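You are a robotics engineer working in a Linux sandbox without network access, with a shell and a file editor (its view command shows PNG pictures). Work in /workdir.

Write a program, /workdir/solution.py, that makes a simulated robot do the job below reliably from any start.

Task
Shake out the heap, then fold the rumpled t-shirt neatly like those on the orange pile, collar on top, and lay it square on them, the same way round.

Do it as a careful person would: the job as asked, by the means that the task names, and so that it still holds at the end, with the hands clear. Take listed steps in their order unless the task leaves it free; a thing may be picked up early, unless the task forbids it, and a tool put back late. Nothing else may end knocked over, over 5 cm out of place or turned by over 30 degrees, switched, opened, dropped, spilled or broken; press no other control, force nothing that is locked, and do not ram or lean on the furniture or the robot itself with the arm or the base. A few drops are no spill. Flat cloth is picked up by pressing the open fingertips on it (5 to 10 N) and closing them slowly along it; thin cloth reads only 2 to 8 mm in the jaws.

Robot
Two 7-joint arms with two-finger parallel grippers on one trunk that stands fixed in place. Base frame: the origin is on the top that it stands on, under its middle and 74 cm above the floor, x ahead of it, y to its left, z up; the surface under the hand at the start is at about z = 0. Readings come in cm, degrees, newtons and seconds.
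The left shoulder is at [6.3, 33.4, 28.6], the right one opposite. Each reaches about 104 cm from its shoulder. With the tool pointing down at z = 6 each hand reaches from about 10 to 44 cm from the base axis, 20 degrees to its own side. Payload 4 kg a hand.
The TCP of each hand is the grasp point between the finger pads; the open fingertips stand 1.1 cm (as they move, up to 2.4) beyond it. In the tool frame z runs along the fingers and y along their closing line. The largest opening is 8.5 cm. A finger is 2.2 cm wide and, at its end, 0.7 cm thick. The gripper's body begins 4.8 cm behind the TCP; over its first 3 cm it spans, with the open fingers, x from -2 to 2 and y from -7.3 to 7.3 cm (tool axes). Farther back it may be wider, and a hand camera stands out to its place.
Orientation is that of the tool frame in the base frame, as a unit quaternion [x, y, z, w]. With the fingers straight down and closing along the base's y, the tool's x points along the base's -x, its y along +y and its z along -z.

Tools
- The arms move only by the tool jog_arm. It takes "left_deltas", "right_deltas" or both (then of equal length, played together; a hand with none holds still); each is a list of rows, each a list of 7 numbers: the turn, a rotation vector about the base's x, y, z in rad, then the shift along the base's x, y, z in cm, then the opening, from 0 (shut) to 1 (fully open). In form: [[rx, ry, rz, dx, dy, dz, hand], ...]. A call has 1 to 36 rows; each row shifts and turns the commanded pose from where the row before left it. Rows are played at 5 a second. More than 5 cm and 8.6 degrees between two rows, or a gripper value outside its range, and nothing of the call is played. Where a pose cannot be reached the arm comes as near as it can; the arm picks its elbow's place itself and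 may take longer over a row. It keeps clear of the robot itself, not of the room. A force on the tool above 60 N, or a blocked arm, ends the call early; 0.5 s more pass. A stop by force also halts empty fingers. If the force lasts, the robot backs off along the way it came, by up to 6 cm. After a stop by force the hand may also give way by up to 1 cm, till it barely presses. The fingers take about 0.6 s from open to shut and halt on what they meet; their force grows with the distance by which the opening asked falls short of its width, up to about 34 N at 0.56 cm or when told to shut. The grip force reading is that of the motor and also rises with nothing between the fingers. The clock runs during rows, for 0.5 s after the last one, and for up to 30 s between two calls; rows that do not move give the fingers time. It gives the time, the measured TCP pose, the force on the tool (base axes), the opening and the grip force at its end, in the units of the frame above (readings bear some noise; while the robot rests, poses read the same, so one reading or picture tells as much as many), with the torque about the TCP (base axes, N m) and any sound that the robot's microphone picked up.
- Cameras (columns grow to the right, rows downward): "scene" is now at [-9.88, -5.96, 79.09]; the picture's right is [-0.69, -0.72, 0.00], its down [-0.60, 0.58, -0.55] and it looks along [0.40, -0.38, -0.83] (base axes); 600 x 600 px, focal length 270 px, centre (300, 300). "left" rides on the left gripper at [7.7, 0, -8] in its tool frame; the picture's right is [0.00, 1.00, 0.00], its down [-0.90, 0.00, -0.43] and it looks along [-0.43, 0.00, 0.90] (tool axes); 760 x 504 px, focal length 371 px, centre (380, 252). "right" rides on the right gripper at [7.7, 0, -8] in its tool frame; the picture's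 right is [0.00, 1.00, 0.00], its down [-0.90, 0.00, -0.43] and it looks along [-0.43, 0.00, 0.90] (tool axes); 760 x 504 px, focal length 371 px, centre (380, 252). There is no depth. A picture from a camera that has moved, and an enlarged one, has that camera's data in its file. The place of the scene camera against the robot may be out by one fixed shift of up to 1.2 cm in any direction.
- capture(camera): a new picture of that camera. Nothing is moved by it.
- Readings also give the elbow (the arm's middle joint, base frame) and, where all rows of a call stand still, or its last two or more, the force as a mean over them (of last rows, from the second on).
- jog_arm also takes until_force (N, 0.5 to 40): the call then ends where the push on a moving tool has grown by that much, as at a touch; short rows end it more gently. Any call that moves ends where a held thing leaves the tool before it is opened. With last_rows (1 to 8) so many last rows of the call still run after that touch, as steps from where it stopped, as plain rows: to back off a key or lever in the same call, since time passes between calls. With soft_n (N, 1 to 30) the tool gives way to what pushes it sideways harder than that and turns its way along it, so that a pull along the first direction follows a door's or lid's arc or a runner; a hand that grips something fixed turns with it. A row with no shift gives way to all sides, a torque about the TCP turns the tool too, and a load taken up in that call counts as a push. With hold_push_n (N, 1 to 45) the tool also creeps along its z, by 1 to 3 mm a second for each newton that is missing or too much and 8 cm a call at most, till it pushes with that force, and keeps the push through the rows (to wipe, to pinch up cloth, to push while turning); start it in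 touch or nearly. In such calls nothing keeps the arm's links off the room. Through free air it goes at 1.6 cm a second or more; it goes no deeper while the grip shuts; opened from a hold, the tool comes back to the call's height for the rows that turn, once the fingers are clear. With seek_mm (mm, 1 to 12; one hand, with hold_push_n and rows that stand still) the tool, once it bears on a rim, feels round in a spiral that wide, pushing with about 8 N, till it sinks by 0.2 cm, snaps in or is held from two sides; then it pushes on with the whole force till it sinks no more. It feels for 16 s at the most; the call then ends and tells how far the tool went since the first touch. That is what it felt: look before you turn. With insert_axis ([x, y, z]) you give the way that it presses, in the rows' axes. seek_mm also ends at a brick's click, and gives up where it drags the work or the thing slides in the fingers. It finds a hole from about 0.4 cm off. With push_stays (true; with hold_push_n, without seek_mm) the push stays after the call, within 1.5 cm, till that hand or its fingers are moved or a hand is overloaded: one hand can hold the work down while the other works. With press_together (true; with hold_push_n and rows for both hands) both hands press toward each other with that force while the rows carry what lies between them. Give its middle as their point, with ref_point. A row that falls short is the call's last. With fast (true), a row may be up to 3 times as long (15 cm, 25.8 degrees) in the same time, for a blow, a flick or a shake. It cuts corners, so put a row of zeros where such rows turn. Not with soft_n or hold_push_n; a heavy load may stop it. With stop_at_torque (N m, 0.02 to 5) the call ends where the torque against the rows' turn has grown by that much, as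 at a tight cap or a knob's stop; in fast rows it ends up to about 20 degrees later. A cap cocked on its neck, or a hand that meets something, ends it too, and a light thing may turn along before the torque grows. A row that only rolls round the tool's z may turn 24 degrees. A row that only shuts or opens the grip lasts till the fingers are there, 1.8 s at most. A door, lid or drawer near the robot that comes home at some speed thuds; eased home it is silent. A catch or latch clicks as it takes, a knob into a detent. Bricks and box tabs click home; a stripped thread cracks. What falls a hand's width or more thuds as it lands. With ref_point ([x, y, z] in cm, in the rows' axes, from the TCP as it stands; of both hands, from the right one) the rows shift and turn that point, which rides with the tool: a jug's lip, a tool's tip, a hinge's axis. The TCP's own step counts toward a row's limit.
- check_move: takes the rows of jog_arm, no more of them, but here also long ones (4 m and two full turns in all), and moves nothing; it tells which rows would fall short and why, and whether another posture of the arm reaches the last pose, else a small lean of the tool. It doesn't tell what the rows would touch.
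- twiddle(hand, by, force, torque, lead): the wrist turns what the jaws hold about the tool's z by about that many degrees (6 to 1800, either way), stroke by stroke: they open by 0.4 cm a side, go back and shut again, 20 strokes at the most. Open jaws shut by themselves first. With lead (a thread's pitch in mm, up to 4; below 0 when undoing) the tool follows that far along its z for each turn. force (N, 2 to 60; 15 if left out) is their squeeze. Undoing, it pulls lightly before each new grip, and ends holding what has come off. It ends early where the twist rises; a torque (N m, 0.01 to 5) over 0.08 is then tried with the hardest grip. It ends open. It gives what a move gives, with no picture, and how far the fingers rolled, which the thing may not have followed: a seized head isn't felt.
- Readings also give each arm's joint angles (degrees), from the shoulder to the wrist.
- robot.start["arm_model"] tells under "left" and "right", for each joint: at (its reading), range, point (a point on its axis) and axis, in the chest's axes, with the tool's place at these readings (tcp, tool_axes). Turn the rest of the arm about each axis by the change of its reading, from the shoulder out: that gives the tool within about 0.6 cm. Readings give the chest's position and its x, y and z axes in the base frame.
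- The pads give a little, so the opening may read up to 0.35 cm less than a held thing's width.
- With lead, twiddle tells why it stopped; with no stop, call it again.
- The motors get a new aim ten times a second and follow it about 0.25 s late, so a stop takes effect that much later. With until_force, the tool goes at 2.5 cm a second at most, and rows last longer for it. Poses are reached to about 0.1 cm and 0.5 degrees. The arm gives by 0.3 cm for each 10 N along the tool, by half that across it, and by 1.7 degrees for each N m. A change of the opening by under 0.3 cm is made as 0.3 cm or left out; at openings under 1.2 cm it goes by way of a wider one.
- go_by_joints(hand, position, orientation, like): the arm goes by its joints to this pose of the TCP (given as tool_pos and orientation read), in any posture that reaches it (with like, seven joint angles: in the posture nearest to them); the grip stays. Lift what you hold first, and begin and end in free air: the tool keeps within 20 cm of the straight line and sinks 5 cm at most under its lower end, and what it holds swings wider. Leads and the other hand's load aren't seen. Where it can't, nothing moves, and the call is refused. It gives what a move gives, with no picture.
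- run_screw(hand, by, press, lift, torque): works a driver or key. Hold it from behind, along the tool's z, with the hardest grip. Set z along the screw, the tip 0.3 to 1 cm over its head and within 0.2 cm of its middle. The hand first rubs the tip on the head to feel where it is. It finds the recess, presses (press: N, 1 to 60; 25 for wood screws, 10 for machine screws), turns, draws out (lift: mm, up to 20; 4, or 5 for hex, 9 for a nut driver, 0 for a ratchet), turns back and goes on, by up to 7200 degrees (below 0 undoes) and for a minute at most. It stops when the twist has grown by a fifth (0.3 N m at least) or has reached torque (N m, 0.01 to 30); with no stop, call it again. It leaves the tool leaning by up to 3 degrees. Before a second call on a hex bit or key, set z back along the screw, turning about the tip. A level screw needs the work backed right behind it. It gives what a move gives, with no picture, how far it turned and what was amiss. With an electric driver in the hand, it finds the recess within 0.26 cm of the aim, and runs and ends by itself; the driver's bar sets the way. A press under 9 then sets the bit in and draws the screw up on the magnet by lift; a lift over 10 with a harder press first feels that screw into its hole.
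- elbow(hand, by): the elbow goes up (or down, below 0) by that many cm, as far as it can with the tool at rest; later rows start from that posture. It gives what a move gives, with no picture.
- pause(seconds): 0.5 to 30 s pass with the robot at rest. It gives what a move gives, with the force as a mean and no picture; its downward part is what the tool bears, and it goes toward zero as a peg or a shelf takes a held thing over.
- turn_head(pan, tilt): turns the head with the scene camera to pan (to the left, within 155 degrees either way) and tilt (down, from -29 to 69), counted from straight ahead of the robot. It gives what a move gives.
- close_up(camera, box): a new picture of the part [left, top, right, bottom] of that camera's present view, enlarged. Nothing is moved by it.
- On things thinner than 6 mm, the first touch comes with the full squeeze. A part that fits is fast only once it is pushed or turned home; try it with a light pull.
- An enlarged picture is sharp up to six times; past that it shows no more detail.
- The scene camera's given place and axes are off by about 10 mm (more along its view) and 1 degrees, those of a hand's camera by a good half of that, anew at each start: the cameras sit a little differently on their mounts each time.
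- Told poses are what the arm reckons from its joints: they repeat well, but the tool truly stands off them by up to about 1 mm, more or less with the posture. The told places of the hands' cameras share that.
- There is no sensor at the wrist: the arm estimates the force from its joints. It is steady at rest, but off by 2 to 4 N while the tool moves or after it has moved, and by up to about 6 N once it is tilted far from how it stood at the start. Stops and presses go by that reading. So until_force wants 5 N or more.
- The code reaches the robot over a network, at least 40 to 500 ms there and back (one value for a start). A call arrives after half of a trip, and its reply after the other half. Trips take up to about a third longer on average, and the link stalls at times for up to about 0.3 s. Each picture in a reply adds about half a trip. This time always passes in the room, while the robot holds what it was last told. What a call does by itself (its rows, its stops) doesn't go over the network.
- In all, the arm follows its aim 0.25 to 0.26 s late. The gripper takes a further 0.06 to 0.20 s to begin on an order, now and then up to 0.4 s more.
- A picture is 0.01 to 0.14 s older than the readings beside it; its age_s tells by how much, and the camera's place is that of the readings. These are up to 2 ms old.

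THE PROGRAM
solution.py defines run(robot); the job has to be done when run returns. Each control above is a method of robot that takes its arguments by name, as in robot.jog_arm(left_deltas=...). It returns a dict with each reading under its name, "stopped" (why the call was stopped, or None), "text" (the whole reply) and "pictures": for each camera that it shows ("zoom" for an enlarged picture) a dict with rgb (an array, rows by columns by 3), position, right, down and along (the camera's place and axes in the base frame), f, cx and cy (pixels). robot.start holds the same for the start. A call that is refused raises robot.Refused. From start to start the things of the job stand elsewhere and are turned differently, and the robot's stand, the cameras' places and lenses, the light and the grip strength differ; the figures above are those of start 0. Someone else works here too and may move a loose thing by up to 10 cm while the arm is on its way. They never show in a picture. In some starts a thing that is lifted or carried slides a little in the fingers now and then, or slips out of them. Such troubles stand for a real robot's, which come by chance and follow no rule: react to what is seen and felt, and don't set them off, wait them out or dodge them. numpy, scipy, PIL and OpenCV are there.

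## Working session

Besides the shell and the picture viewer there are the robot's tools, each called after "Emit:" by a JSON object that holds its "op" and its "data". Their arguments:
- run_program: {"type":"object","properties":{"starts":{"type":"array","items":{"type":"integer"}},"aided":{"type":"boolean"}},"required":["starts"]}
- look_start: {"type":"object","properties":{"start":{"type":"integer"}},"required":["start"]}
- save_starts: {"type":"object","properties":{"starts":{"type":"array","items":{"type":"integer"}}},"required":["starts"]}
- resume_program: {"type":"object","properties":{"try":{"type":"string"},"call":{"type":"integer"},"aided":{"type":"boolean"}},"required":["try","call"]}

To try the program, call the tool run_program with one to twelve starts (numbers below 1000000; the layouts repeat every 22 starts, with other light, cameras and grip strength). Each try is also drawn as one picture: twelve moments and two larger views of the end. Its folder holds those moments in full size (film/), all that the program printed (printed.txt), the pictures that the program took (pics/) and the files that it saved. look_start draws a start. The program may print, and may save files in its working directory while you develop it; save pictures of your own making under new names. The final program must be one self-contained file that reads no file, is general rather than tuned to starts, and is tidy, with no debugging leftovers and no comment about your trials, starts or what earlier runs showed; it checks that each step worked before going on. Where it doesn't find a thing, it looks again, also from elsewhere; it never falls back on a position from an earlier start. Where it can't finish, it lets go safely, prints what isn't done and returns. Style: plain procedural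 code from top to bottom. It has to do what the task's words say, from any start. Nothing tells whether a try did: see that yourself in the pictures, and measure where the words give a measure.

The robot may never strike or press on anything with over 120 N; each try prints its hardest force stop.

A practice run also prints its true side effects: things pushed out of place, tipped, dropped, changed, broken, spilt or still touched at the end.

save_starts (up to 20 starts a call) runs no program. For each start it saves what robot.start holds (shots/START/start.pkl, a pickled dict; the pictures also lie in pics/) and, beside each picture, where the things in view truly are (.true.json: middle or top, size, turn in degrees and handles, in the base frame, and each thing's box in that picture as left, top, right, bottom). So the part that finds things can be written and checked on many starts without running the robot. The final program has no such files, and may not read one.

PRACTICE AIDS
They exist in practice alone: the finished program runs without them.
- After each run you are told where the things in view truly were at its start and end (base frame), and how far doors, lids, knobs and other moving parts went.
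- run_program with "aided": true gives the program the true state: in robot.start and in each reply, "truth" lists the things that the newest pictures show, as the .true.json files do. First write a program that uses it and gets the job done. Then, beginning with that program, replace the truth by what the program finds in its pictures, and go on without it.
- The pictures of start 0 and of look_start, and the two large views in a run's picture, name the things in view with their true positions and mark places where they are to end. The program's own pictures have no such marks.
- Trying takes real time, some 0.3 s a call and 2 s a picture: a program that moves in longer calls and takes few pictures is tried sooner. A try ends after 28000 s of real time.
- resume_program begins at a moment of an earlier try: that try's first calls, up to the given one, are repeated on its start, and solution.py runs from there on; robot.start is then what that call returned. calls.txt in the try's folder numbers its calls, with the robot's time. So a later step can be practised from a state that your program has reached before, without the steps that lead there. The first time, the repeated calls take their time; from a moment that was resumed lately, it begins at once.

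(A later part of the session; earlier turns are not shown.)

```bash
cd /workdir; cat src/40_moves.py src/50_looking.py
```

```text
# ---------------------------------------------------------------- moving

def measured_pose(hand, near_yaw):
    pose = poses_of(known.reading[hand + "_tool_pos"], Rotation.from_quat(known.reading[hand + "_orientation"]),
                    min(known.reading[hand + "_width"], FULL_OPENING))[0]
    pose[3] = near_yaw + wrap(pose[3] - near_yaw)
    return pose


def joints_now(hand):
    return np.array(known.reading[hand + "_joint angles"])


def fingertips(hand):
    pose = known.pose[hand]
    return 2 * pose[:3] - hand_point(pose)[0]


def rows_through(paths, step=4.8, turn=8.0):
    """The hands' paths, cut into equal numbers of poses a row apart."""
    counts = 1
    for path in paths.values():
        turns = tool_turn(np.vstack([path[:1], between(path, 8)]))
        turned = 8 * np.degrees((turns[1:] * turns[:-1].inv()).magnitude()).reshape(-1, 8).max(1)
        counts = np.maximum(counts, np.maximum(length(np.diff(path[:, :3], axis=0)) / step, turned / turn))
    counts = np.ceil(counts - 1e-6).astype(int)
    return {h: np.vstack([path[:1]] + [between(path[i:i + 2], n) for i, n in enumerate(counts)])
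            for h, path in paths.items()}


def from_here(paths):
    return {h: np.vstack([known.pose[h], path]) for h, path in paths.items()}


def foreseen(hand, starts, poses):
    """The joint angles at each of the poses (first axis) for each start, as the elbow drifts on the way."""
    joints = [np.atleast_2d(starts)]
    for pose in between(poses, 2):
        joints.append(stepped(hand, joints[-1], pose))
    return np.array(joints[::2])


def off_limits(hand, poses):
    """The poses, drawn back where a joint would come to its limit: for those the arm would swing its elbow about."""
    joints = foreseen(hand, joints_now(hand), poses)[:, 0]
    places, turns = chain(hand, joints)[2:]
    reached = poses_of(places, Rotation.from_matrix(turns), poses[:, 6])
    reached[:, 3] = poses[:, 3] + wrap(reached[:, 3] - poses[:, 3])
    at_limit = np.r_[False, joint_room(hand, joints[1:]).min(1) < 0.1]
    if at_limit.any(): log('! limit',hand,length(reached[:,:3]-poses[:,:3])[at_limit].max().round(1))
    return np.where(at_limit[:, None], reached, poses)


def foreseen_room(hand, starts, rows):
    """The room that the arm will have at each row, for each of its starting postures, and its joint angles."""
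    other, joints = OTHER[hand], foreseen(hand, starts, rows[hand])
    beside = present_shape(other)
    if other in rows:
        beside = arm_shape(other, rows[other], foreseen(other, joints_now(other), rows[other])[:, 0])[0]
    return np.array([clearance(hand, rows[hand], beside, joints[:, k]) for k in range(joints.shape[1])]), joints


def swing_room(hand, posture):
    """The room that the arm has while its joints go straight to the posture."""
    joints = between([joints_now(hand), posture], 12)
    places, turns = chain(hand, joints)[2:]
    poses = poses_of(places, Rotation.from_matrix(turns), known.pose[hand][6])
    strayed = length(places - known.pose[hand][:3]).max()
    return min(clearance(hand, poses, present_shape(OTHER[hand]), joints).min(), places[:, 2].min() - 5,
               (20 if known.pose[hand][6] else 6) - strayed)


@remembered
def other_postures(hand, *all_joints):
    """The postures into which the arm can swing from these joint angles, with its tool staying about where it is."""
    return [posture for posture in postures(hand, known.pose[hand]) if swing_room(hand, posture) > 1]


def plan_postures(paths):
    """(cost, postures) from which the arms keep clearest along the paths, and end with elbows up and wrists not turned over."""
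    count = len(next(iter(paths.values())))
    rows = rows_through(from_here({**paths, **{h: [known.pose[h]] * count for h in HANDS if h not in paths}}))
    total, chosen = 0, {}
    for hand in rows:
        starts = np.vstack([joints_now(hand), *other_postures(hand, *(tuple(joints_now(h)) for h in HANDS))])
        room, joints = foreseen_room(hand, starts, rows)
        cost = strain(room[:, 1:]).max(1) + 0.05 * np.maximum(abs(joints[[0, -1], :, 2]) - 45, 0).sum(0)
        cost += 25 * ((joints[-1, :, 5] < 0) & (abs(joints[-1, :, 4]) > 90))
        cost[1:] += 2.5 + 0.01 * abs(starts[1:, 2])
        total += cost.min()
        if cost.argmin():
            chosen[hand] = starts[cost.argmin()]
    return total, chosen


def ready_elbows(paths):
    """In free air: give each arm its best posture for the paths. True if they keep clear then."""
    for hand, posture in plan_postures(paths)[1].items():
        pose = known.pose[hand]
        log('   reset',hand,joints_now(hand),'->',posture)
        try:
            known.reading = known.robot.go_by_joints(hand=hand, position=pose[:3].tolist(), like=posture.tolist(),
                                                     orientation=tool_turn(pose).as_quat()[0].tolist())
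        except known.robot.Refused as e:
            log('   refused',e)
            continue
        pose[:6] = measured_pose(hand, pose[3])[:6]
    return keeps_clear(paths)


def keeps_clear(paths):
    rows = rows_through(from_here(paths))
    return not any(len(tight_rows(foreseen_room(h, joints_now(h), rows)[0][0])) for h in paths)


def tight_rows(room):
    return np.flatnonzero(room < min(-0.3, room[0] - 0.4))


def safe_rows(rows):
    """How many rows can be played before an arm comes too near the room. Elbows are raised where that helps."""
    count = len(next(iter(rows.values()))) - 1
    for hand in rows:
        for last_try in (False, True):
            room, joints = foreseen_room(hand, joints_now(hand), rows)
            tight = tight_rows(room[0])
            if not len(tight) or abs(joints[tight[0], 0, 2]) < 30:
                break
            if tight[0] > 4:
                count = min(count, tight[0] - 3)
            if tight[0] > 4 or last_try or abs(joints[0, 0, 2]) < 25:
                break
            log('   raise',hand,tight)
            known.reading = known.robot.elbow(hand=hand, by=15)
        count = min([count, *(tight_rows(room_clearance(arm_shape(hand, rows[hand], joints[:, 0])[0])) - 1)])
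    if count < 1:
        raise Failed("an arm would come too near something")
    return int(count)


def play(paths, step=4.8, checked=False, **options):
    """Play the hands' lists of poses together, in rows of at most step cm. True if they were carried out.

    Unless the paths have been checked for room already, that is done here.
    """
    turn = 24.0 if options.get("fast") else 8.0
    rows = rows_through(from_here(paths), step, turn)
    rows = rows_through({h: off_limits(h, poses) for h, poses in rows.items()}, step + 0.1, turn + 0.3)
    while len(next(iter(rows.values()))) > 1:
        ahead, deltas = {h: poses[:37] for h, poses in rows.items()}, {}
        count = len(next(iter(ahead.values()))) - 1 if checked else safe_rows(ahead)
        for hand, poses in rows.items():
            turns = tool_turn(poses[:count + 1])
            deltas[hand + "_deltas"] = np.c_[(turns[1:] * turns[:-1].inv()).as_rotvec(),
                                             np.diff(poses[:count + 1, :3], axis=0),
                                             np.clip(poses[1:count + 1, 6] / FULL_OPENING, 0, 1)].tolist()
            rows[hand], known.pose[hand] = poses[count:], poses[count].copy()
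        try:
            known.reading = known.robot.jog_arm(**deltas, **options)
        except known.robot.Refused as why:
            known.pose.update({h: poses[0].copy() for h, poses in ahead.items()})
            raise Failed(f"a move was refused ({why})")
        for hand in paths:
            known.pose[hand][:6] = measured_pose(hand, known.pose[hand][3])[:6]
        if known.reading["stopped"] or "out of reach" in known.reading["text"]:
            return False
    return True


def duration(paths):
    """About how many rows the paths (poses along the last axis but one) take."""
    legs = np.diff(paths, axis=-2)
    return np.maximum(length(legs[..., :3]) / 4.8, length(legs[..., 3:6]) / 8).sum(-1)


def detours(hand, goal, count):
    """The straight way to the goal and random ways round, each through two poses in between."""
    rng, start, shoulder = np.random.default_rng(count), known.pose[hand], known.shoulder[hand][:2]
    ways = np.tile(start + np.array([[0], [1 / 3], [2 / 3], [1]]) * (goal - start), (count, 1, 1))
    size = np.linspace(0, 1, count)[:, None, None]
    part = np.sort(rng.random((count, 2, 1)), 1)
    ways[1:, 1:3, 3:6] = (start + part * (goal - start))[1:, :, 3:6]
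    ends = np.array([start[:2], goal[:2]]) - shoulder
    ways[1::2, 1:3, :2] = shoulder + np.linspace(*length(ends), 4)[1:3, None] * unit(np.linspace(*angle(ends), 4)[1:3])
    ways[:, 1:3, :3] += size * (rng.normal(0, 11, (count, 1, 3)) + rng.normal(0, 5, (count, 2, 3)))
    ways[:, 1:3, 4:6] += size * rng.normal(0, 14, (count, 1, 2))
    ways[:, 1:3, 2] = np.maximum(ways[:, 1:3, 2], min(start[2], goal[2]))
    return ways


def clear_ways(goals):
    """Clear ways for the hands to go to their goals together, the quickest first."""
    first, last = (path_clearance({h: [end[h]] * 2 for h in goals}) for end in (known.pose, goals))
    for count, room_wanted in ((1, 1.5), (40, 1.5), (250, 1.5), (8, -99)):
        needed = np.interp(np.arange(21), [0, 7, 13, 20], np.minimum([first - 0.3, 9, 9, max(last - 0.3, -1)], room_wanted))
        ways = {h: detours(h, goals[h], count) for h in goals}
        dense = {h: between(ways[h], 7).reshape(-1, 7) for h in goals}
        room = np.min([clearance(h, dense[h], other_shape(h, dense)).reshape(count, -1) for h in goals], 0)
        for k in np.argsort(np.max([duration(w) for w in ways.values()], 0)):
            if (room[k] > needed).all() and (k or count < 10):
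                yield {h: ways[h][k, 1 if k else 3:] for h in goals}


def cheapest(plans, good_enough):
    """The plan that costs least (its first item), trying no more once one is good enough."""
    best = (np.inf,)
    for plan in plans:
        best = min(best, plan, key=lambda option: option[0])
        if best[0] < good_enough:
            break
    return best


def went(goals):
    """Bring hands to their goal poses through free air: together if they can, else one after the other. True if so."""
    least = sum(strain(clearance(h, goals[h], other_shape(h, goals)))[0] for h in goals)
    plan = cheapest(((plan_postures(way)[0] + 0.3 * k, way) for k, way in enumerate(islice(clear_ways(goals), 12))), least + 12)
    if plan[0] < np.inf and ready_elbows(plan[1]):
        if not play(plan[1]):
            raise Missed("a hand was held up on its way")
        return True
    for hand in HANDS if len(goals) == 2 else ():
        if path_clearance({hand: [goals[hand]] * 2}) > 0 and went({hand: goals[hand]}):
            return went({OTHER[hand]: goals[OTHER[hand]]})
    return False


def travel(*options):
    """Bring hands to the first of the sets of goals to which there is a clear way."""
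    if any(went(goals) for goals in options):
        return
    log('! straighten')
    for hand in HANDS:
        higher = {hand: [changed(known.pose[hand], 14 * UP)]}
        if known.pose[hand][6] and known.pose[hand][2] < 25 and path_clearance(from_here(higher)) > 0:
            play(higher)
        if abs(joints_now(hand)[2]) > 25:
            known.reading = known.robot.elbow(hand=hand, by=15)
    if any(went(goals) for goals in options):
        return
    log('! to rest')
    for hand in HANDS:
        for pose in resting_poses(hand, [known.pose[OTHER[hand]]], (), [WRIST_STRAIGHT]) if known.pose[hand][6] else ():
            if went({hand: pose}):
                break
    if not any(went(goals) for goals in options):
        raise Missed("no clear way for the hands")


def best_poses(poses, cost, count=4):
    """The few poses that cost least and differ from each other."""
    best, cost = [], cost.copy()
    for _ in range(count):
        best.append(poses[cost.argmin()])
        cost[duration(np.stack([0 * poses + best[-1], poses], 1)) < 4] = np.inf
    return best


def begin(robot):
    """Note the robot's shoulders and where its hands are."""
    known.robot, known.reading = robot, robot.start
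    known.chest = np.array(robot.start["chest position"])
    known.model = model = {h: {k: np.array(v) for k, v in robot.start["arm_model"][h].items()} for h in HANDS}
    known.shoulder = {h: known.chest + [*model[h]["point"][0][:2], model[h]["point"][1][2]] for h in HANDS}
    known.pose, known.pile, known.misses = {}, None, 0
    for hand in HANDS:
        model[hand]["range"] = model[hand]["range"] + [JOINT_MARGIN, -JOINT_MARGIN]
        heading = angle(robot.start[hand + "_tool_pos"] - known.shoulder[hand])
        known.pose[hand] = measured_pose(hand, heading + joints_now(hand)[6] * model[hand]["axis"][6][2])
    known.mount = {camera: np.zeros(6) for camera in ("scene",) + HANDS}


# ---------------------------------------------------------------- looking

PIXEL = 0.25  # cm, in plan views
CAMERA_PLACE = np.array([7.7, 0.0, -8.0])
CAMERA_SIGHT = np.array([-0.2, 0.0, 0.98])  # the middle of what the fingers leave free of a hand camera's view


def with_robot(pic, camera):
    """The picture with a mask of what the robot may hide in it."""
    balls = [between([[0, 0, 0, 6], [0, 0, 6, 6], [-1, 0, 26, 5.5], [-4, 0, 34, 3], [-11, 0, 56, 3]], 8)]
    for hand in HANDS:
        shape = np.c_[present_shape(hand)[0], RADII]
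        own = len(HAND_BALLS) if hand == camera else 0
        links = np.vstack([shape[[-8, -7, -4, -1]], [*at(shape[-1], 3), 5.0]])
        balls += [shape[own:len(HAND_BALLS)], between(links[2:] if own else links, 8)]
    balls = np.vstack(balls)
    depth = (balls[:, :3] - pic["position"]) @ pic["along"]
    balls, depth = balls[depth > balls[:, 3] + 2], depth[depth > balls[:, 3] + 2]
    rim = normed(np.cross(balls[:, None, :3] - pic["position"], at(unit(np.arange(0, 360, 20)), 0) @ [
        pic["right"], pic["down"], pic["along"]]))
    mask = np.zeros(pic["rgb"].shape[:2], np.uint8)
    for outline in project(pic, balls[:, None, :3] + (balls[:, None, 3:] + 0.4) * rim):
        cv2.fillConvexPoly(mask, np.clip(outline, -8000, 8000).astype(np.int32), 1)
    if camera != "scene":
        half = known.pose[camera][6] / 2
        to_camera = np.array([[0, 1, 0], [-0.903, 0, -0.43], [-0.43, 0, 0.903]]) * 1.0
        for side in (1, -1):
            finger = [[x, side * y, z] for x in (-1.6, 1.6) for y, z in
                      ((half - 0.5, 3), (half + 1.5, 3), (half + 3.5, -2), (8, -5), (0, -5), (half - 0.5, -3.5))]
            seen = (finger - CAMERA_PLACE) @ to_camera.T
            outline = [pic["cx"], pic["cy"]] + pic["f"] * seen[:, :2] / seen[:, 2:]
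            cv2.fillConvexPoly(mask, cv2.convexHull(outline.astype(np.int32)), 1)
    return dict(pic, robot=(mask > 0) & (redness(pic["rgb"]) < 0.3))


def take_picture(camera, points=None):
    """A new picture; of the scene camera, the part that holds the points can be had enlarged."""
    if points is None:
        pic = known.robot.capture(camera=camera)["pictures"][camera]
    else:
        pixels = project(known.scene, points)
        middle, size = (pixels.min(0) + pixels.max(0)) / 2, min(np.ptp(pixels, axis=0).max() / 2 + 4, 299)
        middle = np.clip(middle, size, 600 - size)
        box = [int(v) for v in (*(middle - size), *(middle + size))]
        pic = known.robot.close_up(camera=camera, box=box)["pictures"]["zoom"]
    return with_robot(corrected(pic, known.mount[camera]), camera)


def square(middle, size, step=PIXEL):
    steps = np.arange(-size / 2, size / 2, step)
    return np.stack(np.meshgrid(steps, steps), -1) + np.asarray(middle)[:2]


def view_of(pic, points):
    """What the picture shows at a grid of points: the colours, and what is seen and what is cloth."""
    pixels = project(pic, points)
    seen = sample((~pic["robot"]).astype(np.uint8), pixels) > 0
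    return SimpleNamespace(rgb=sample(pic["rgb"], pixels), seen=seen, pic=pic, xy=points[..., :2], z=points[0, 0, 2],
                           cloth=seen & (sample(redness(pic["rgb"]), pixels) > 0.33))


def plan_view(pic, middle, size, z):
    """The picture as seen from straight above at the height z."""
    return view_of(pic, at(square(middle, size), z))


def disc(radius):
    size = 2 * int(round(radius / PIXEL)) + 1
    return cv2.getStructuringElement(cv2.MORPH_ELLIPSE, (size, size))


def blobs(mask, least=15):
    """The mask's patches of at least so many square cm, holes filled, the largest first."""
    mask = cv2.morphologyEx(mask.astype(np.uint8), cv2.MORPH_CLOSE, disc(0.5))
    outlines = sorted(cv2.findContours(mask, cv2.RETR_EXTERNAL, cv2.CHAIN_APPROX_NONE)[0], key=cv2.contourArea)
    return [cv2.drawContours(np.zeros_like(mask), [o], 0, 1, -1) > 0
            for o in outlines[::-1] if cv2.contourArea(o) * PIXEL ** 2 >= least]


def viewing_poses(hand, target, distance, goals, not_yaws=(), slant=0.06):
    """Poses from which the hand's camera sees the target; slant is the cost of a degree off straight down."""
    heading = angle(target[:2] - known.shoulder[hand][:2])
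    poses = np.array([[0, 0, 0, heading + roll, *lean, FULL_OPENING] for roll in range(-150, 151, 20)
                      for lean in LEANS[length(LEANS) < 60]])
    axes = tool_turn(poses).as_matrix()
    sight = axes @ CAMERA_SIGHT
    poses[:, :3] = target - distance * sight - axes @ CAMERA_PLACE
    other = other_shape(hand, goals)
    cost = (strain(clearance(hand, poses, other) - 1) + slant * np.degrees(np.arccos(-sight[:, 2]))
            + 0.1 * duration(np.stack([0 * poses + known.pose[hand], poses], 1)))
    for yaw in not_yaws:
        cost += 0.2 * np.maximum(70 - abs(wrap(poses[:, 3] - yaw)), 0)
    return best_poses(poses, cost)


def aim_head(target):
    d = np.asarray(target) - known.scene["position"]
    known.reading = known.robot.turn_head(pan=float(angle(d)),
                                          tilt=float(min(angle([length(d[:2]), -d[2]]), 65)))
    known.scene = take_picture("scene")


def scene_picture(points):
    """An enlarged picture of the points from the scene camera, which turns to them if it has to."""
    if normed(points.mean(0) - known.scene["position"]) @ known.scene["along"] < 0.9:
        aim_head(points.mean(0))
    return take_picture("scene", points)


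def survey():
    """Find the walls and set the cameras right against each other. Gives the pictures that were taken."""
    shots = [(camera, with_robot(pic, camera)) for camera, pic in known.robot.start["pictures"].items()]
    known.scene = dict(shots)["scene"]
    known.room = find_corner([pic for _, pic in shots])
    yaws = {h: [known.pose[h][3]] for h in HANDS}
    for along in (20, 35):
        options = {}
        for hand in HANDS:
            side = wall_distances(known.shoulder[hand])[1] > wall_distances(known.shoulder[OTHER[hand]])[1]
            target = wall_foot(known.room, 0, along + 30.0 * side, -16.0)
            options[hand] = viewing_poses(hand, target, 45, {h: o[0] for h, o in options.items()}, yaws[hand], 0.02)
        travel(*(dict(zip(options, poses)) for poses in zip(*options.values())))
        yaws = {h: yaws[h] + [known.pose[h][3]] for h in HANDS}
        shots += [(hand, take_picture(hand)) for hand in HANDS]
        aim_head(at((wall_foot(known.room, 0, 0.0)[:2] * (0.7 if along == 20 else 0.25) + [10, 0]), 0))
        shots.append(("scene", known.scene))
    known.room, known.mount = calibrate(shots, known.room)
    known.scene = corrected(known.scene, known.mount["scene"])
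    return [corrected(pic, known.mount[camera]) for camera, pic in shots]
```

```bash
cd /workdir; cat src/60_table.py src/70_grips.py
```

```text
# ---------------------------------------------------------------- the pile and the free table

# Resting hands: how far they are out from the shoulder, how high, and how far they lean outward.
STANCES = (30, 22, 0), (40, 22, 0), (34, 36, 0), (52, 45, 45), (24, 42, 0), (50, 72, 75)
WRIST_STRAIGHT = 44, 22, 30  # from here a wrist that has turned over can turn back


def common_view(pics, middle, size, z):
    """The plan view in which cloth is only what every picture that sees the place shows as cloth."""
    views = [plan_view(pic, middle, size, z) for pic in pics]
    seen = np.sum([view.seen for view in views], 0)
    cloth = np.sum([view.cloth for view in views], 0)
    back, end = wall_distances(views[0].xy)
    on_table = (back > 0) & (end > 0) & (back < TABLE_WIDTH + 5)
    return SimpleNamespace(xy=views[0].xy, seen=seen > 0, cloth=on_table & (cloth > 0.8 * seen))


def solid(mask):
    return np.any(blobs(mask) + [mask], 0)


def printed(view, blob):
    """The white print within a patch of cloth."""
    inner = cv2.erode(blob.astype(np.uint8), disc(1.0)) > 0
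    return inner & view.seen & (redness(view.rgb) < 0.3) & (view.rgb.mean(2) > np.median(view.rgb[blob].mean(1)))


def box_of(view, blob):
    """The frame (x along the longer sides) and the size of the box round a patch, and how well it fills it."""
    blob = cv2.morphologyEx(blob.astype(np.uint8), cv2.MORPH_OPEN, disc(1.0)) > 0
    middle, size, turn = cv2.minAreaRect(view.xy[blob].astype(np.float32))
    frame = np.array([*middle, turn + 90 * (size[1] > size[0])])
    return frame, np.array(sorted(size)[::-1]), blob.sum() * PIXEL ** 2 / np.prod(size)


def table_room(xy):
    """How far points are from the table's edges, from what stands on it and from what that hides of it."""
    xy, eye = np.asarray(xy)[..., :2], known.scene["position"]
    back, end = wall_distances(xy)
    rooms = [back, end, TABLE_WIDTH - back, known.room[2] + 32 - end, xy[..., 0] + 2, pile_distance(xy)]
    for post in [known.chest, *known.shoulder.values()]:
        shadow = (post[:2] - eye[:2]) * post[2] / (eye[2] - post[2])
        along = np.clip((xy - post[:2]) @ shadow / (shadow @ shadow), 0, 1)
        rooms.append(length(xy - post[:2] - along[..., None] * shadow) - 5.5)
    return np.minimum.reduce(rooms)


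def map_reach():
    """For each hand, the most room that it can have with its fingertips at each point of a grid over the table."""
    grid = np.stack(np.meshgrid(np.arange(-20, 92, 4.0), np.arange(-88, 92, 4.0), np.arange(0, 80, 20.0),
                                indexing="ij"), -1)
    back, end = wall_distances(grid)
    known.reach = {}
    for hand in HANDS:
        near = (np.minimum(back, end) > -3) & (back < TABLE_WIDTH + 15) & (length(grid - known.shoulder[hand]) < 95)
        points = grid[near]
        heading = angle(points - known.shoulder[hand])
        best = np.full(len(points), -6.0)
        for tilt, way in [(0, 0)] + [(t, w) for t in (25, 50, 75) for w in (0, -50, 50, -100, 100, 180)]:
            for roll in (0, -70, 70, -140, 140):
                rows = np.flatnonzero((best < 4 - 0.025 * tilt) & (tilt < 30 + 1.5 * points[:, 2]))
                poses = np.c_[points[rows], heading[rows] + roll, tilt * unit(heading[rows] + way), 0 * rows]
                poses[:, :3] = hand_point(poses)
                best[rows] = np.maximum(best[rows], np.minimum(clearance(hand, poses), 4.5) - 0.025 * tilt)
        known.reach[hand] = np.full(grid.shape[:3], -6.0)
        known.reach[hand][near] = best


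def reach_cost(hand, points):
    cells = (np.asarray(points) - [-20, -88, 0]) / [4, 4, 20]
    return strain(map_coordinates(known.reach[hand], np.moveaxis(cells, -1, 0), order=1, mode="nearest") - 0.5)


def pair_cost(left, right):
    """The cost of the two hands running through these points: for their reach, and for coming near each other."""
    part = np.array([1.0, 0.75, 0.5])[:, None]
    arms = [known.shoulder[h][:2] + part * (p[..., None, :2] - known.shoulder[h][:2]) for h, p in zip(HANDS, (left, right))]
    gap = length(arms[0][..., :, None, :] - arms[1][..., None, :, :]).min((-1, -2))
    crossing = 0.15 * np.maximum(20 - gap, 0) ** 2 + 0.2 * np.maximum(right[..., 1] - left[..., 1] + 2, 0) ** 2
    return (reach_cost("left", left).max(-1) + reach_cost("right", right).max(-1) + crossing.max(-1)
            + brushing_cost(left, right))


def covered(outline):
    """Points a few cm apart that cover the polygon."""
    outline = np.array(outline, float)
    rim = np.vstack([between([a, b], int(length(b - a) / 6) + 1) for a, b in zip(outline, np.roll(outline, -1, 0))])
    return np.vstack([rim] + [rim.mean(0) + part * (rim[::n] - rim.mean(0)) for part, n in ((0.7, 2), (0.35, 4))])


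def crowding_cost(points, margin):
    """The cost of cloth lying at the points with less than the margin round it; most of all, on the pile."""
    room, from_pile = table_room(points), pile_distance(points).min(-1)
    return (0.25 * np.maximum(margin - room.min(-1), 0) ** 2 + np.maximum(-room, 0).sum(-1) - 0.05 * room.min(-1)
            + 2 * np.maximum(3 - from_pile, 0) ** 2 + 20 * np.maximum(-from_pile, 0))


def best_frames(lying, reach, count=1, margin=3.0, apart=5.0):
    """(cost, frame) of the best places for a motion that leaves cloth within the outline; reach gives its own cost."""
    lying = np.asarray(lying, float)
    spots = np.stack(np.meshgrid(np.arange(-20, 90, 2.0), np.arange(-80, 80, 2.0)), -1).reshape(-1, 2)
    spots = spots[table_room(spots) > 4]
    frames = np.c_[np.repeat(spots, 36, 0), np.tile(np.arange(0, 360, 10), len(spots))]
    frames[:, :2] = placed(-lying.mean(0, keepdims=True), frames)[:, 0]
    room = table_room(placed(lying, frames)).min(1)
    frames = frames[room > min(room.max(), margin) - 9]
    cost = reach(frames)
    kept = np.argsort(cost + crowding_cost(placed(lying, frames), margin))[:4000]
    frames, cost = frames[kept], cost[kept] + crowding_cost(placed(covered(lying), frames[kept]), margin)
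    middles, best = placed(lying.mean(0, keepdims=True), frames)[:, 0], []
    for _ in range(count):
        k = cost.argmin()
        best.append((cost[k], frames[k]))
        cost[length(middles - middles[k]) + abs(wrap(frames[:, 2] - frames[k, 2])) / 4 < apart] = np.inf
    return best


def refined(cost_of, cost, frame, middle):
    """(cost, frame) after shifting the frame and turning it about the middle in small steps, as long as that pays."""
    steps = [*at(1.5 * unit(np.arange(0, 360, 60)), 0), 4 * UP, -4 * UP]
    for _ in range(40):
        for step in steps:
            tried = frame + step
            tried[:2] += placed([middle], frame)[0] + step[:2] - placed([middle], tried)[0]
            tried_cost = cost_of(tried)
            if tried_cost < cost - 1:
                cost, frame, steps = tried_cost, tried, sorted(steps, key=lambda other: -other @ step)
                break
        else:
            break
    return cost, frame


def resting_poses(hand, beside, spots=(), stances=STANCES):
    """Poses well clear of the other arm at the poses beside, which hide few of the spots."""
    poses = np.array([[*at(known.shoulder[hand][:2] + out * unit(heading), z), heading + roll, *(tilt * unit(heading)),
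                       PINCH_OPENING]
                      for out, z, tilt in stances for heading in range(-100, 101, 10) for roll in (-80, 0, 80)])
    room = np.min([clearance(hand, poses, other) for other in arm_shape(OTHER[hand], beside)[0]], 0)
    cost = strain(room - 1) + 0.15 * duration(np.stack([0 * poses + known.pose[hand], poses], 1))
    cost += 0.1 * np.maximum(20 - SIGNS[hand] * poses[:, 1], 0)
    if len(spots):
        balls = arm_shape(hand, poses)[0] - known.scene["position"]
        along = balls @ normed(spots - known.scene["position"]).T
        cost += 120 * (length(balls)[..., None] ** 2 - along ** 2 < (RADII[:, None] + 1) ** 2).any(1).mean(1)
    return best_poses(poses, cost)


def make_way(hand, path):
    """Take the other hand, if it is free, out of the way of this hand's path."""
    other, path = OTHER[hand], np.vstack([path[0], between(path, 2)])
    beside = clearance(hand, path, present_shape(other))
    if known.pose[other][6] and (beside < np.minimum(clearance(hand, path), 6)).any():
        travel(*({other: pose} for pose in resting_poses(other, np.vstack([known.pose[hand], path]))))


def look_down(target, size, z, hands=HANDS, distance=42):
    """A plan view round the target from whichever of the free hands can look down on it best."""
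    target = at(target, z)
    hand = min(hands, key=lambda h: reach_cost(h, target[None] + 30 * UP)[0] + 0.05 * length(target - known.pose[h][:3]))
    other, asides = OTHER[hand], [{}]
    if other in hands and length(known.pose[other][:2] - target[:2]) < 0.5 * size + 10:
        above = [[*at(target, 30), angle(target - known.shoulder[hand]), 0, 0, FULL_OPENING]]
        asides = [{other: pose} for pose in resting_poses(other, above)[:3]] + asides
    travel(*({**aside, hand: pose} for aside in asides for pose in viewing_poses(hand, target, distance, aside)[:5 - len(asides)]))
    return plan_view(take_picture(hand), target, size, z)


def stand_back(middle, radius):
    """Take both arms out of the scene camera's sight of the table round the middle."""
    spots = at(middle[:2] + covered(radius * unit(np.arange(0, 360, 45))), 0)
    spots = spots[table_room(spots) > 0]
    rights = resting_poses("right", [[36, 55, 22, 35, 0, 0, 0]], spots)
    lefts = resting_poses("left", rights[0], spots)
    travel(*({"left": left, "right": right} for left, right in zip(lefts, rights)))


def watch(middle, size, z):
    """A plan view round the middle from the scene camera, with both arms out of its sight."""
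    stand_back(middle, 0.4 * size)
    return plan_view(scene_picture(at(middle[:2] + 0.5 * size * unit(np.arange(0, 360, 30)), z)), middle, size, z)


def print_height(pics, middle):
    """The height at which the pictures agree best on what lies round the middle."""
    heights, agreement = np.arange(0.6, 10, 0.2), []
    for z in heights:
        views = [plan_view(pic, middle, 14, z) for pic in pics]
        greys = [redness(view.rgb).ravel() for view in views if view.seen.mean() > 0.9]
        agreement.append(np.corrcoef(greys).mean() if len(greys) > 1 else 0)
    return heights[np.argmax(agreement)]


def measured_pile(view, heap):
    """Note the pile's frame (x toward its collar), size and face from a plan view of its top. True if it is seen."""
    own = length(view.xy - view.xy.mean((0, 1))) < length(view.xy - heap) + 4
    found = blobs(cv2.morphologyEx(solid(view.cloth & own).astype(np.uint8), cv2.MORPH_OPEN, disc(3)), 250)
    if not found or not printed(view, found[0]).any() or box_of(view, found[0])[2] < 0.85:
        return False
    known.pile, known.pile_size, _ = box_of(view, found[0])
    if within(view.xy[printed(view, found[0])], known.pile)[:, 0].mean() > 0:
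        known.pile[2] += 180
    known.pile_face = face(view.pic, view.z, known.pile)
    log('! pile at',known.pile,known.pile_size,round(100*_),known.pile_top); dbg(view,'pile',found[0])
    return True


def face(pic, z, frame, size=18):
    """How orange the picture is on a square at the height z round the frame's origin, in the frame's axes."""
    pixels = project(pic, at(placed(square((0, 0), size), frame), z))
    return cv2.GaussianBlur(sample(redness(pic["rgb"]), pixels), (0, 0), 0.4 / PIXEL)


def find_face(pic, z, wanted, near):
    """(likeness, frame) of the place near the frame that looks most like the wanted face."""
    image, grid, matches = face(pic, z, near, 64), square((0, 0), 42), []
    grain = 0.03 * np.random.default_rng(0).random(grid.shape[:2], np.float32)  # a blank area would match anything
    for turn in range(-30, 31):
        turned = sample(image, (placed(grid, [0, 0, turn]) + 32) / PIXEL) + grain
        _, likeness, _, cell = cv2.minMaxLoc(cv2.matchTemplate(turned, wanted, cv2.TM_CCOEFF_NORMED))
        frame = near + [0, 0, turn]
        matches.append((likeness, np.array([*placed([PIXEL * np.array(cell) - 12], frame)[0], frame[2]])))
    return max(matches, key=lambda match: match[0])


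def note_pile(frame):
    """Note the pile's new place, and forget the places that were planned round its old one."""
    if length((frame - known.pile) / [1, 1, 4]) > 2.5:
        for places in stacking_place, first_fold_places, spread_places:
            places.cache_clear()
    known.pile = frame


def follow_pile(pic, least=0.0):
    """Note where the pile is now, if it has moved by at least so many cm. False if its top is not seen."""
    likeness, frame = find_face(pic, known.pile_top, known.pile_face, known.pile)
    moved = length((frame - known.pile) / [1, 1, 4])
    seen = likeness > 0.75 and plan_view(pic, frame, 16, known.pile_top).seen.mean() > 0.9
    log('! pile' if moved>1.5 and seen or not least else 'pile',round(100*likeness),within(frame[:2],known.pile),frame[2]-known.pile[2])
    if seen and moved >= least:
        note_pile(frame)
    return seen


def find_pile_and_heap(pics):
    """Tell the pile from the heap, measure the pile from above, and note the heap's middle. Looks about as needed."""
    for along in (20.0, 45.0, 70.0, 30.0):
        view = common_view(pics, (30, 0), 170, 3.0)
        cores = blobs(cv2.morphologyEx(solid(view.cloth).astype(np.uint8), cv2.MORPH_OPEN, disc(4)), 120)[:2]
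        if len(cores) == 2:
            cores.sort(key=lambda blob: -box_of(view, blob)[2] * blob.sum() ** 0.25)
            middles = [view.xy[blob].mean(0) for blob in cores]
            for pile, known.shirt in (middles, middles[::-1]):
                pics = [look_down(pile, 44, 4.0).pic] + pics
                known.pile_top = print_height(pics, pile)
                if measured_pile(plan_view(pics[0], pile, 44, known.pile_top), known.shirt):
                    return
        pics = [look_down(wall_foot(known.room, 0, along, -40.0), 60, 0, distance=50).pic] + pics
    raise Failed("the pile and the heap were not both found")

# ---------------------------------------------------------------- gripping and carrying cloth

INSET = 3.3  # cm from the cloth's edge to where the fingers meet in a pinch
CARRY = 6  # the number of points from a pinch to where the cloth hangs


def holds(hand):
    return known.pose[hand][6] == 0 and known.reading[hand + "_width"] > 0.1


def approach(paths, poses):
    """Bring the hands over the poses, with their elbows ready for the paths."""
    above = {}
    for hand, pose in poses.items():
        shifts = at(np.vstack([[0, 0], 4 * unit(np.arange(0, 360, 45))]), 8)
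        options = changed(np.tile(pose, (len(shifts), 1)), shifts)
        beside = other_shape(hand, {**poses, **above}) if len(poses) == 2 else None
        above[hand] = options[np.argmin(strain(clearance(hand, options, beside)) + 0.3 * length(shifts[:, :2]))]
        if len(poses) == 1:
            make_way(hand, np.vstack([above[hand], paths[hand]]))
    travel(above)
    ready_elbows(paths)


def release(hands, onward=(0, 0)):
    """Open the fingers, brush the held bit of cloth on by that much (for all hands or each), and take them out of it."""
    options = []
    for part, rise in ((1, 0.3), (1, 3), (0.5, 0.3), (0.5, 3), (0, 0.3), (0, 3)) if hands else ():
        paths = {}
        for hand, brush in zip(hands, np.broadcast_to(onward, (len(hands), 2))):
            _, across, along = tool_turn(known.pose[hand]).as_matrix()[0].T
            pose = changed(known.pose[hand], abs(across[2]) * PINCH_OPENING / 2 * UP, PINCH_OPENING)
            brushed = changed(pose, part * at(brush, 0))
            paths[hand] = [pose, pose, brushed, changed(brushed, 7 * normed(rise * UP - along))]
        rows = rows_through(from_here(paths))
        options.append((min(0.5, *(foreseen_room(h, joints_now(h), rows)[0][0, 1:].min() for h in hands)), paths))
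        if options[-1][0] == 0.5:
            break
    if options:
        play(max(options, key=lambda option: option[0])[1], 3.5, checked=True)


def pinch(paths, outward, thickness=0.1):
    """Press the open fingertips on the cloth at the start of the paths and close them slowly along it.

    The inner finger stays where it is. The outer one, lower by the pressed cloth's thickness, sweeps the cloth in
    to it. If a hand comes up empty, all let go again.
    """
    tipped = np.r_[0, 0, 0, 0, -np.degrees(thickness / PINCH_OPENING) * unit(outward), 0]
    paths = {h: np.vstack([path[0] + tipped, path[1:]]) for h, path in paths.items()}
    for path in paths.values():
        path[0, :3] = hand_point(path[0])[0] + path[0, :3] - hand_point(path[0] - tipped)[0]
    poses = {h: opened(paths[h][0], outward)[0] for h in paths}
    approach(paths, poses)
    play({h: [changed(poses[h], (z + thickness) * UP) for z in (3.5, 0.5)] for h in paths})
    parts = np.r_[0, 0, 0, 0, np.linspace(0, 1, 8), 1, 1]
    play({h: [changed(known.pose[h], k * at(paths[h][0, :2] - poses[h][:2], 0), (1 - k) * PINCH_OPENING)
              for k in parts] for h in paths}, hold_push_n=8)
    log('PINCH',[known.reading[h+'_width'] for h in paths])
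    if not all(holds(hand) and known.reading[hand + "_width"] < 2.2 for hand in paths):
        snap('missed',25)
        known.misses += 1
        release(paths)
        raise Missed("the fingers did not shut on cloth")
    known.misses = 0


def follow(paths, step=4.8, **options):
    """Play the paths of hands that hold cloth."""
    done = play({h: changed(path, opening=0) for h, path in paths.items()}, step, **options)
    if not all(holds(hand) for hand in paths):
        raise Failed("the shirt slipped from the fingers")
    if not done and known.reading["stopped"]:
        raise Failed("a hand was held up with the shirt in it")


def settle(hands):
    follow({h: [known.pose[h]] * 4 for h in hands})


def shake(hands, times):
    """Shake the hanging shirt with quick strokes: up and back where there is room for that, else down and back."""
    strokes = [{h: [changed(known.pose[h], z * UP) for z in (rise, rise, 0, 0) * times] for h in hands}
               for rise in (13, 10, -11)]
    follow(max(strokes, key=lambda paths: min(path_clearance(paths), 0)), 14, fast=True)


def stretch(most):
    """Draw the hands apart, step by step, until the cloth between them is taut. Gives the span that it has then."""
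    least_pull = 2.0
    while True:
        apart = fingertips("left") - fingertips("right")
        pull = np.subtract(known.reading["right_force"], known.reading["left_force"]) @ normed(apart) / 2
        log('  stretch',round(length(apart),1),round(pull,1))
        if pull > least_pull + 2.5:
            return length(apart) - 3
        least_pull = np.clip(pull, 0, least_pull)
        wider = {h: [changed(known.pose[h], 1.3 * sign * normed(apart))] * 2 for h, sign in SIGNS.items()}
        wider = {h: path[:1] for h, path in wider.items() if path_clearance({h: path}) > 0}
        if length(apart) > most - 1.3 or not wider:
            return length(apart)
        follow(wider)
        if length(fingertips("left") - fingertips("right")) < length(apart) + 0.5:
            return length(apart)


def plan_carry(starts, ends, outward=None, slack=15):
    """(cost, paths) to lift cloth at the starts, carry it to the first of the ends, and go on through the others."""
    here, there = np.array(list(starts.values())), np.array([ends[h][0] for h in starts])
    before, after = (wrap(angle(p["left"] - p["right"]) - 90) for p in (starts, {h: ends[h][0] for h in ends}))
    turn = after - before
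    spin = Rotation.from_rotvec(np.radians(turn) * UP)
    parts, rises = np.array([0, 0, 0, 0.3, 0.65, 1]), np.array([0, 0.15, 0.55, 0.9, 1, 1])
    offsets = here - here.mean(0), spin.inv().apply(there - there.mean(0))
    points = np.array([here.mean(0) + k * (there - here).mean(0)
                       + Rotation.from_rotvec(np.radians(k[0] * turn) * UP).apply((1 - k) * offsets[0] + k * offsets[1])
                       for k in np.c_[parts, parts, rises]])
    turns, bow = np.r_[parts, np.ones(len(next(iter(ends.values()))) - 1)] * turn, np.array([[0, 0, 0.3, 1, 1, 0]]).T
    return cheapest((plan_strokes({h: np.vstack([points[:, i] + bow * bulge, ends[h][1:]]) for i, h in enumerate(starts)},
                                  outward, slack, turns) for bulge in ([0, 0, 0], [7, 0, 0], [0, 0, -5], [14, 0, -3], [-7, 0, 0])), 45)


def carry(paths, step=4.8):
    """Lift the cloth along the first part of the paths. Gives the rest of them."""
    if not keeps_clear({h: path[1:3] for h, path in paths.items()}):
        log('! straight up')
        follow({h: [changed(known.pose[h], 0.7 * (path[2, 2] - known.pose[h][2]) * UP)] for h, path in paths.items()}, step)
        paths = {h: path[[0, 2, *range(2, len(path))]] for h, path in paths.items()}
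        ready_elbows({h: path[2:] for h, path in paths.items()})
    for start, end in ((1, 3), (3, CARRY)):
        follow({h: path[start:end] for h, path in paths.items()}, step)
        ready_elbows({h: path[end - 1:] for h, path in paths.items()})
    return {h: path[CARRY - 1:] for h, path in paths.items()}
```

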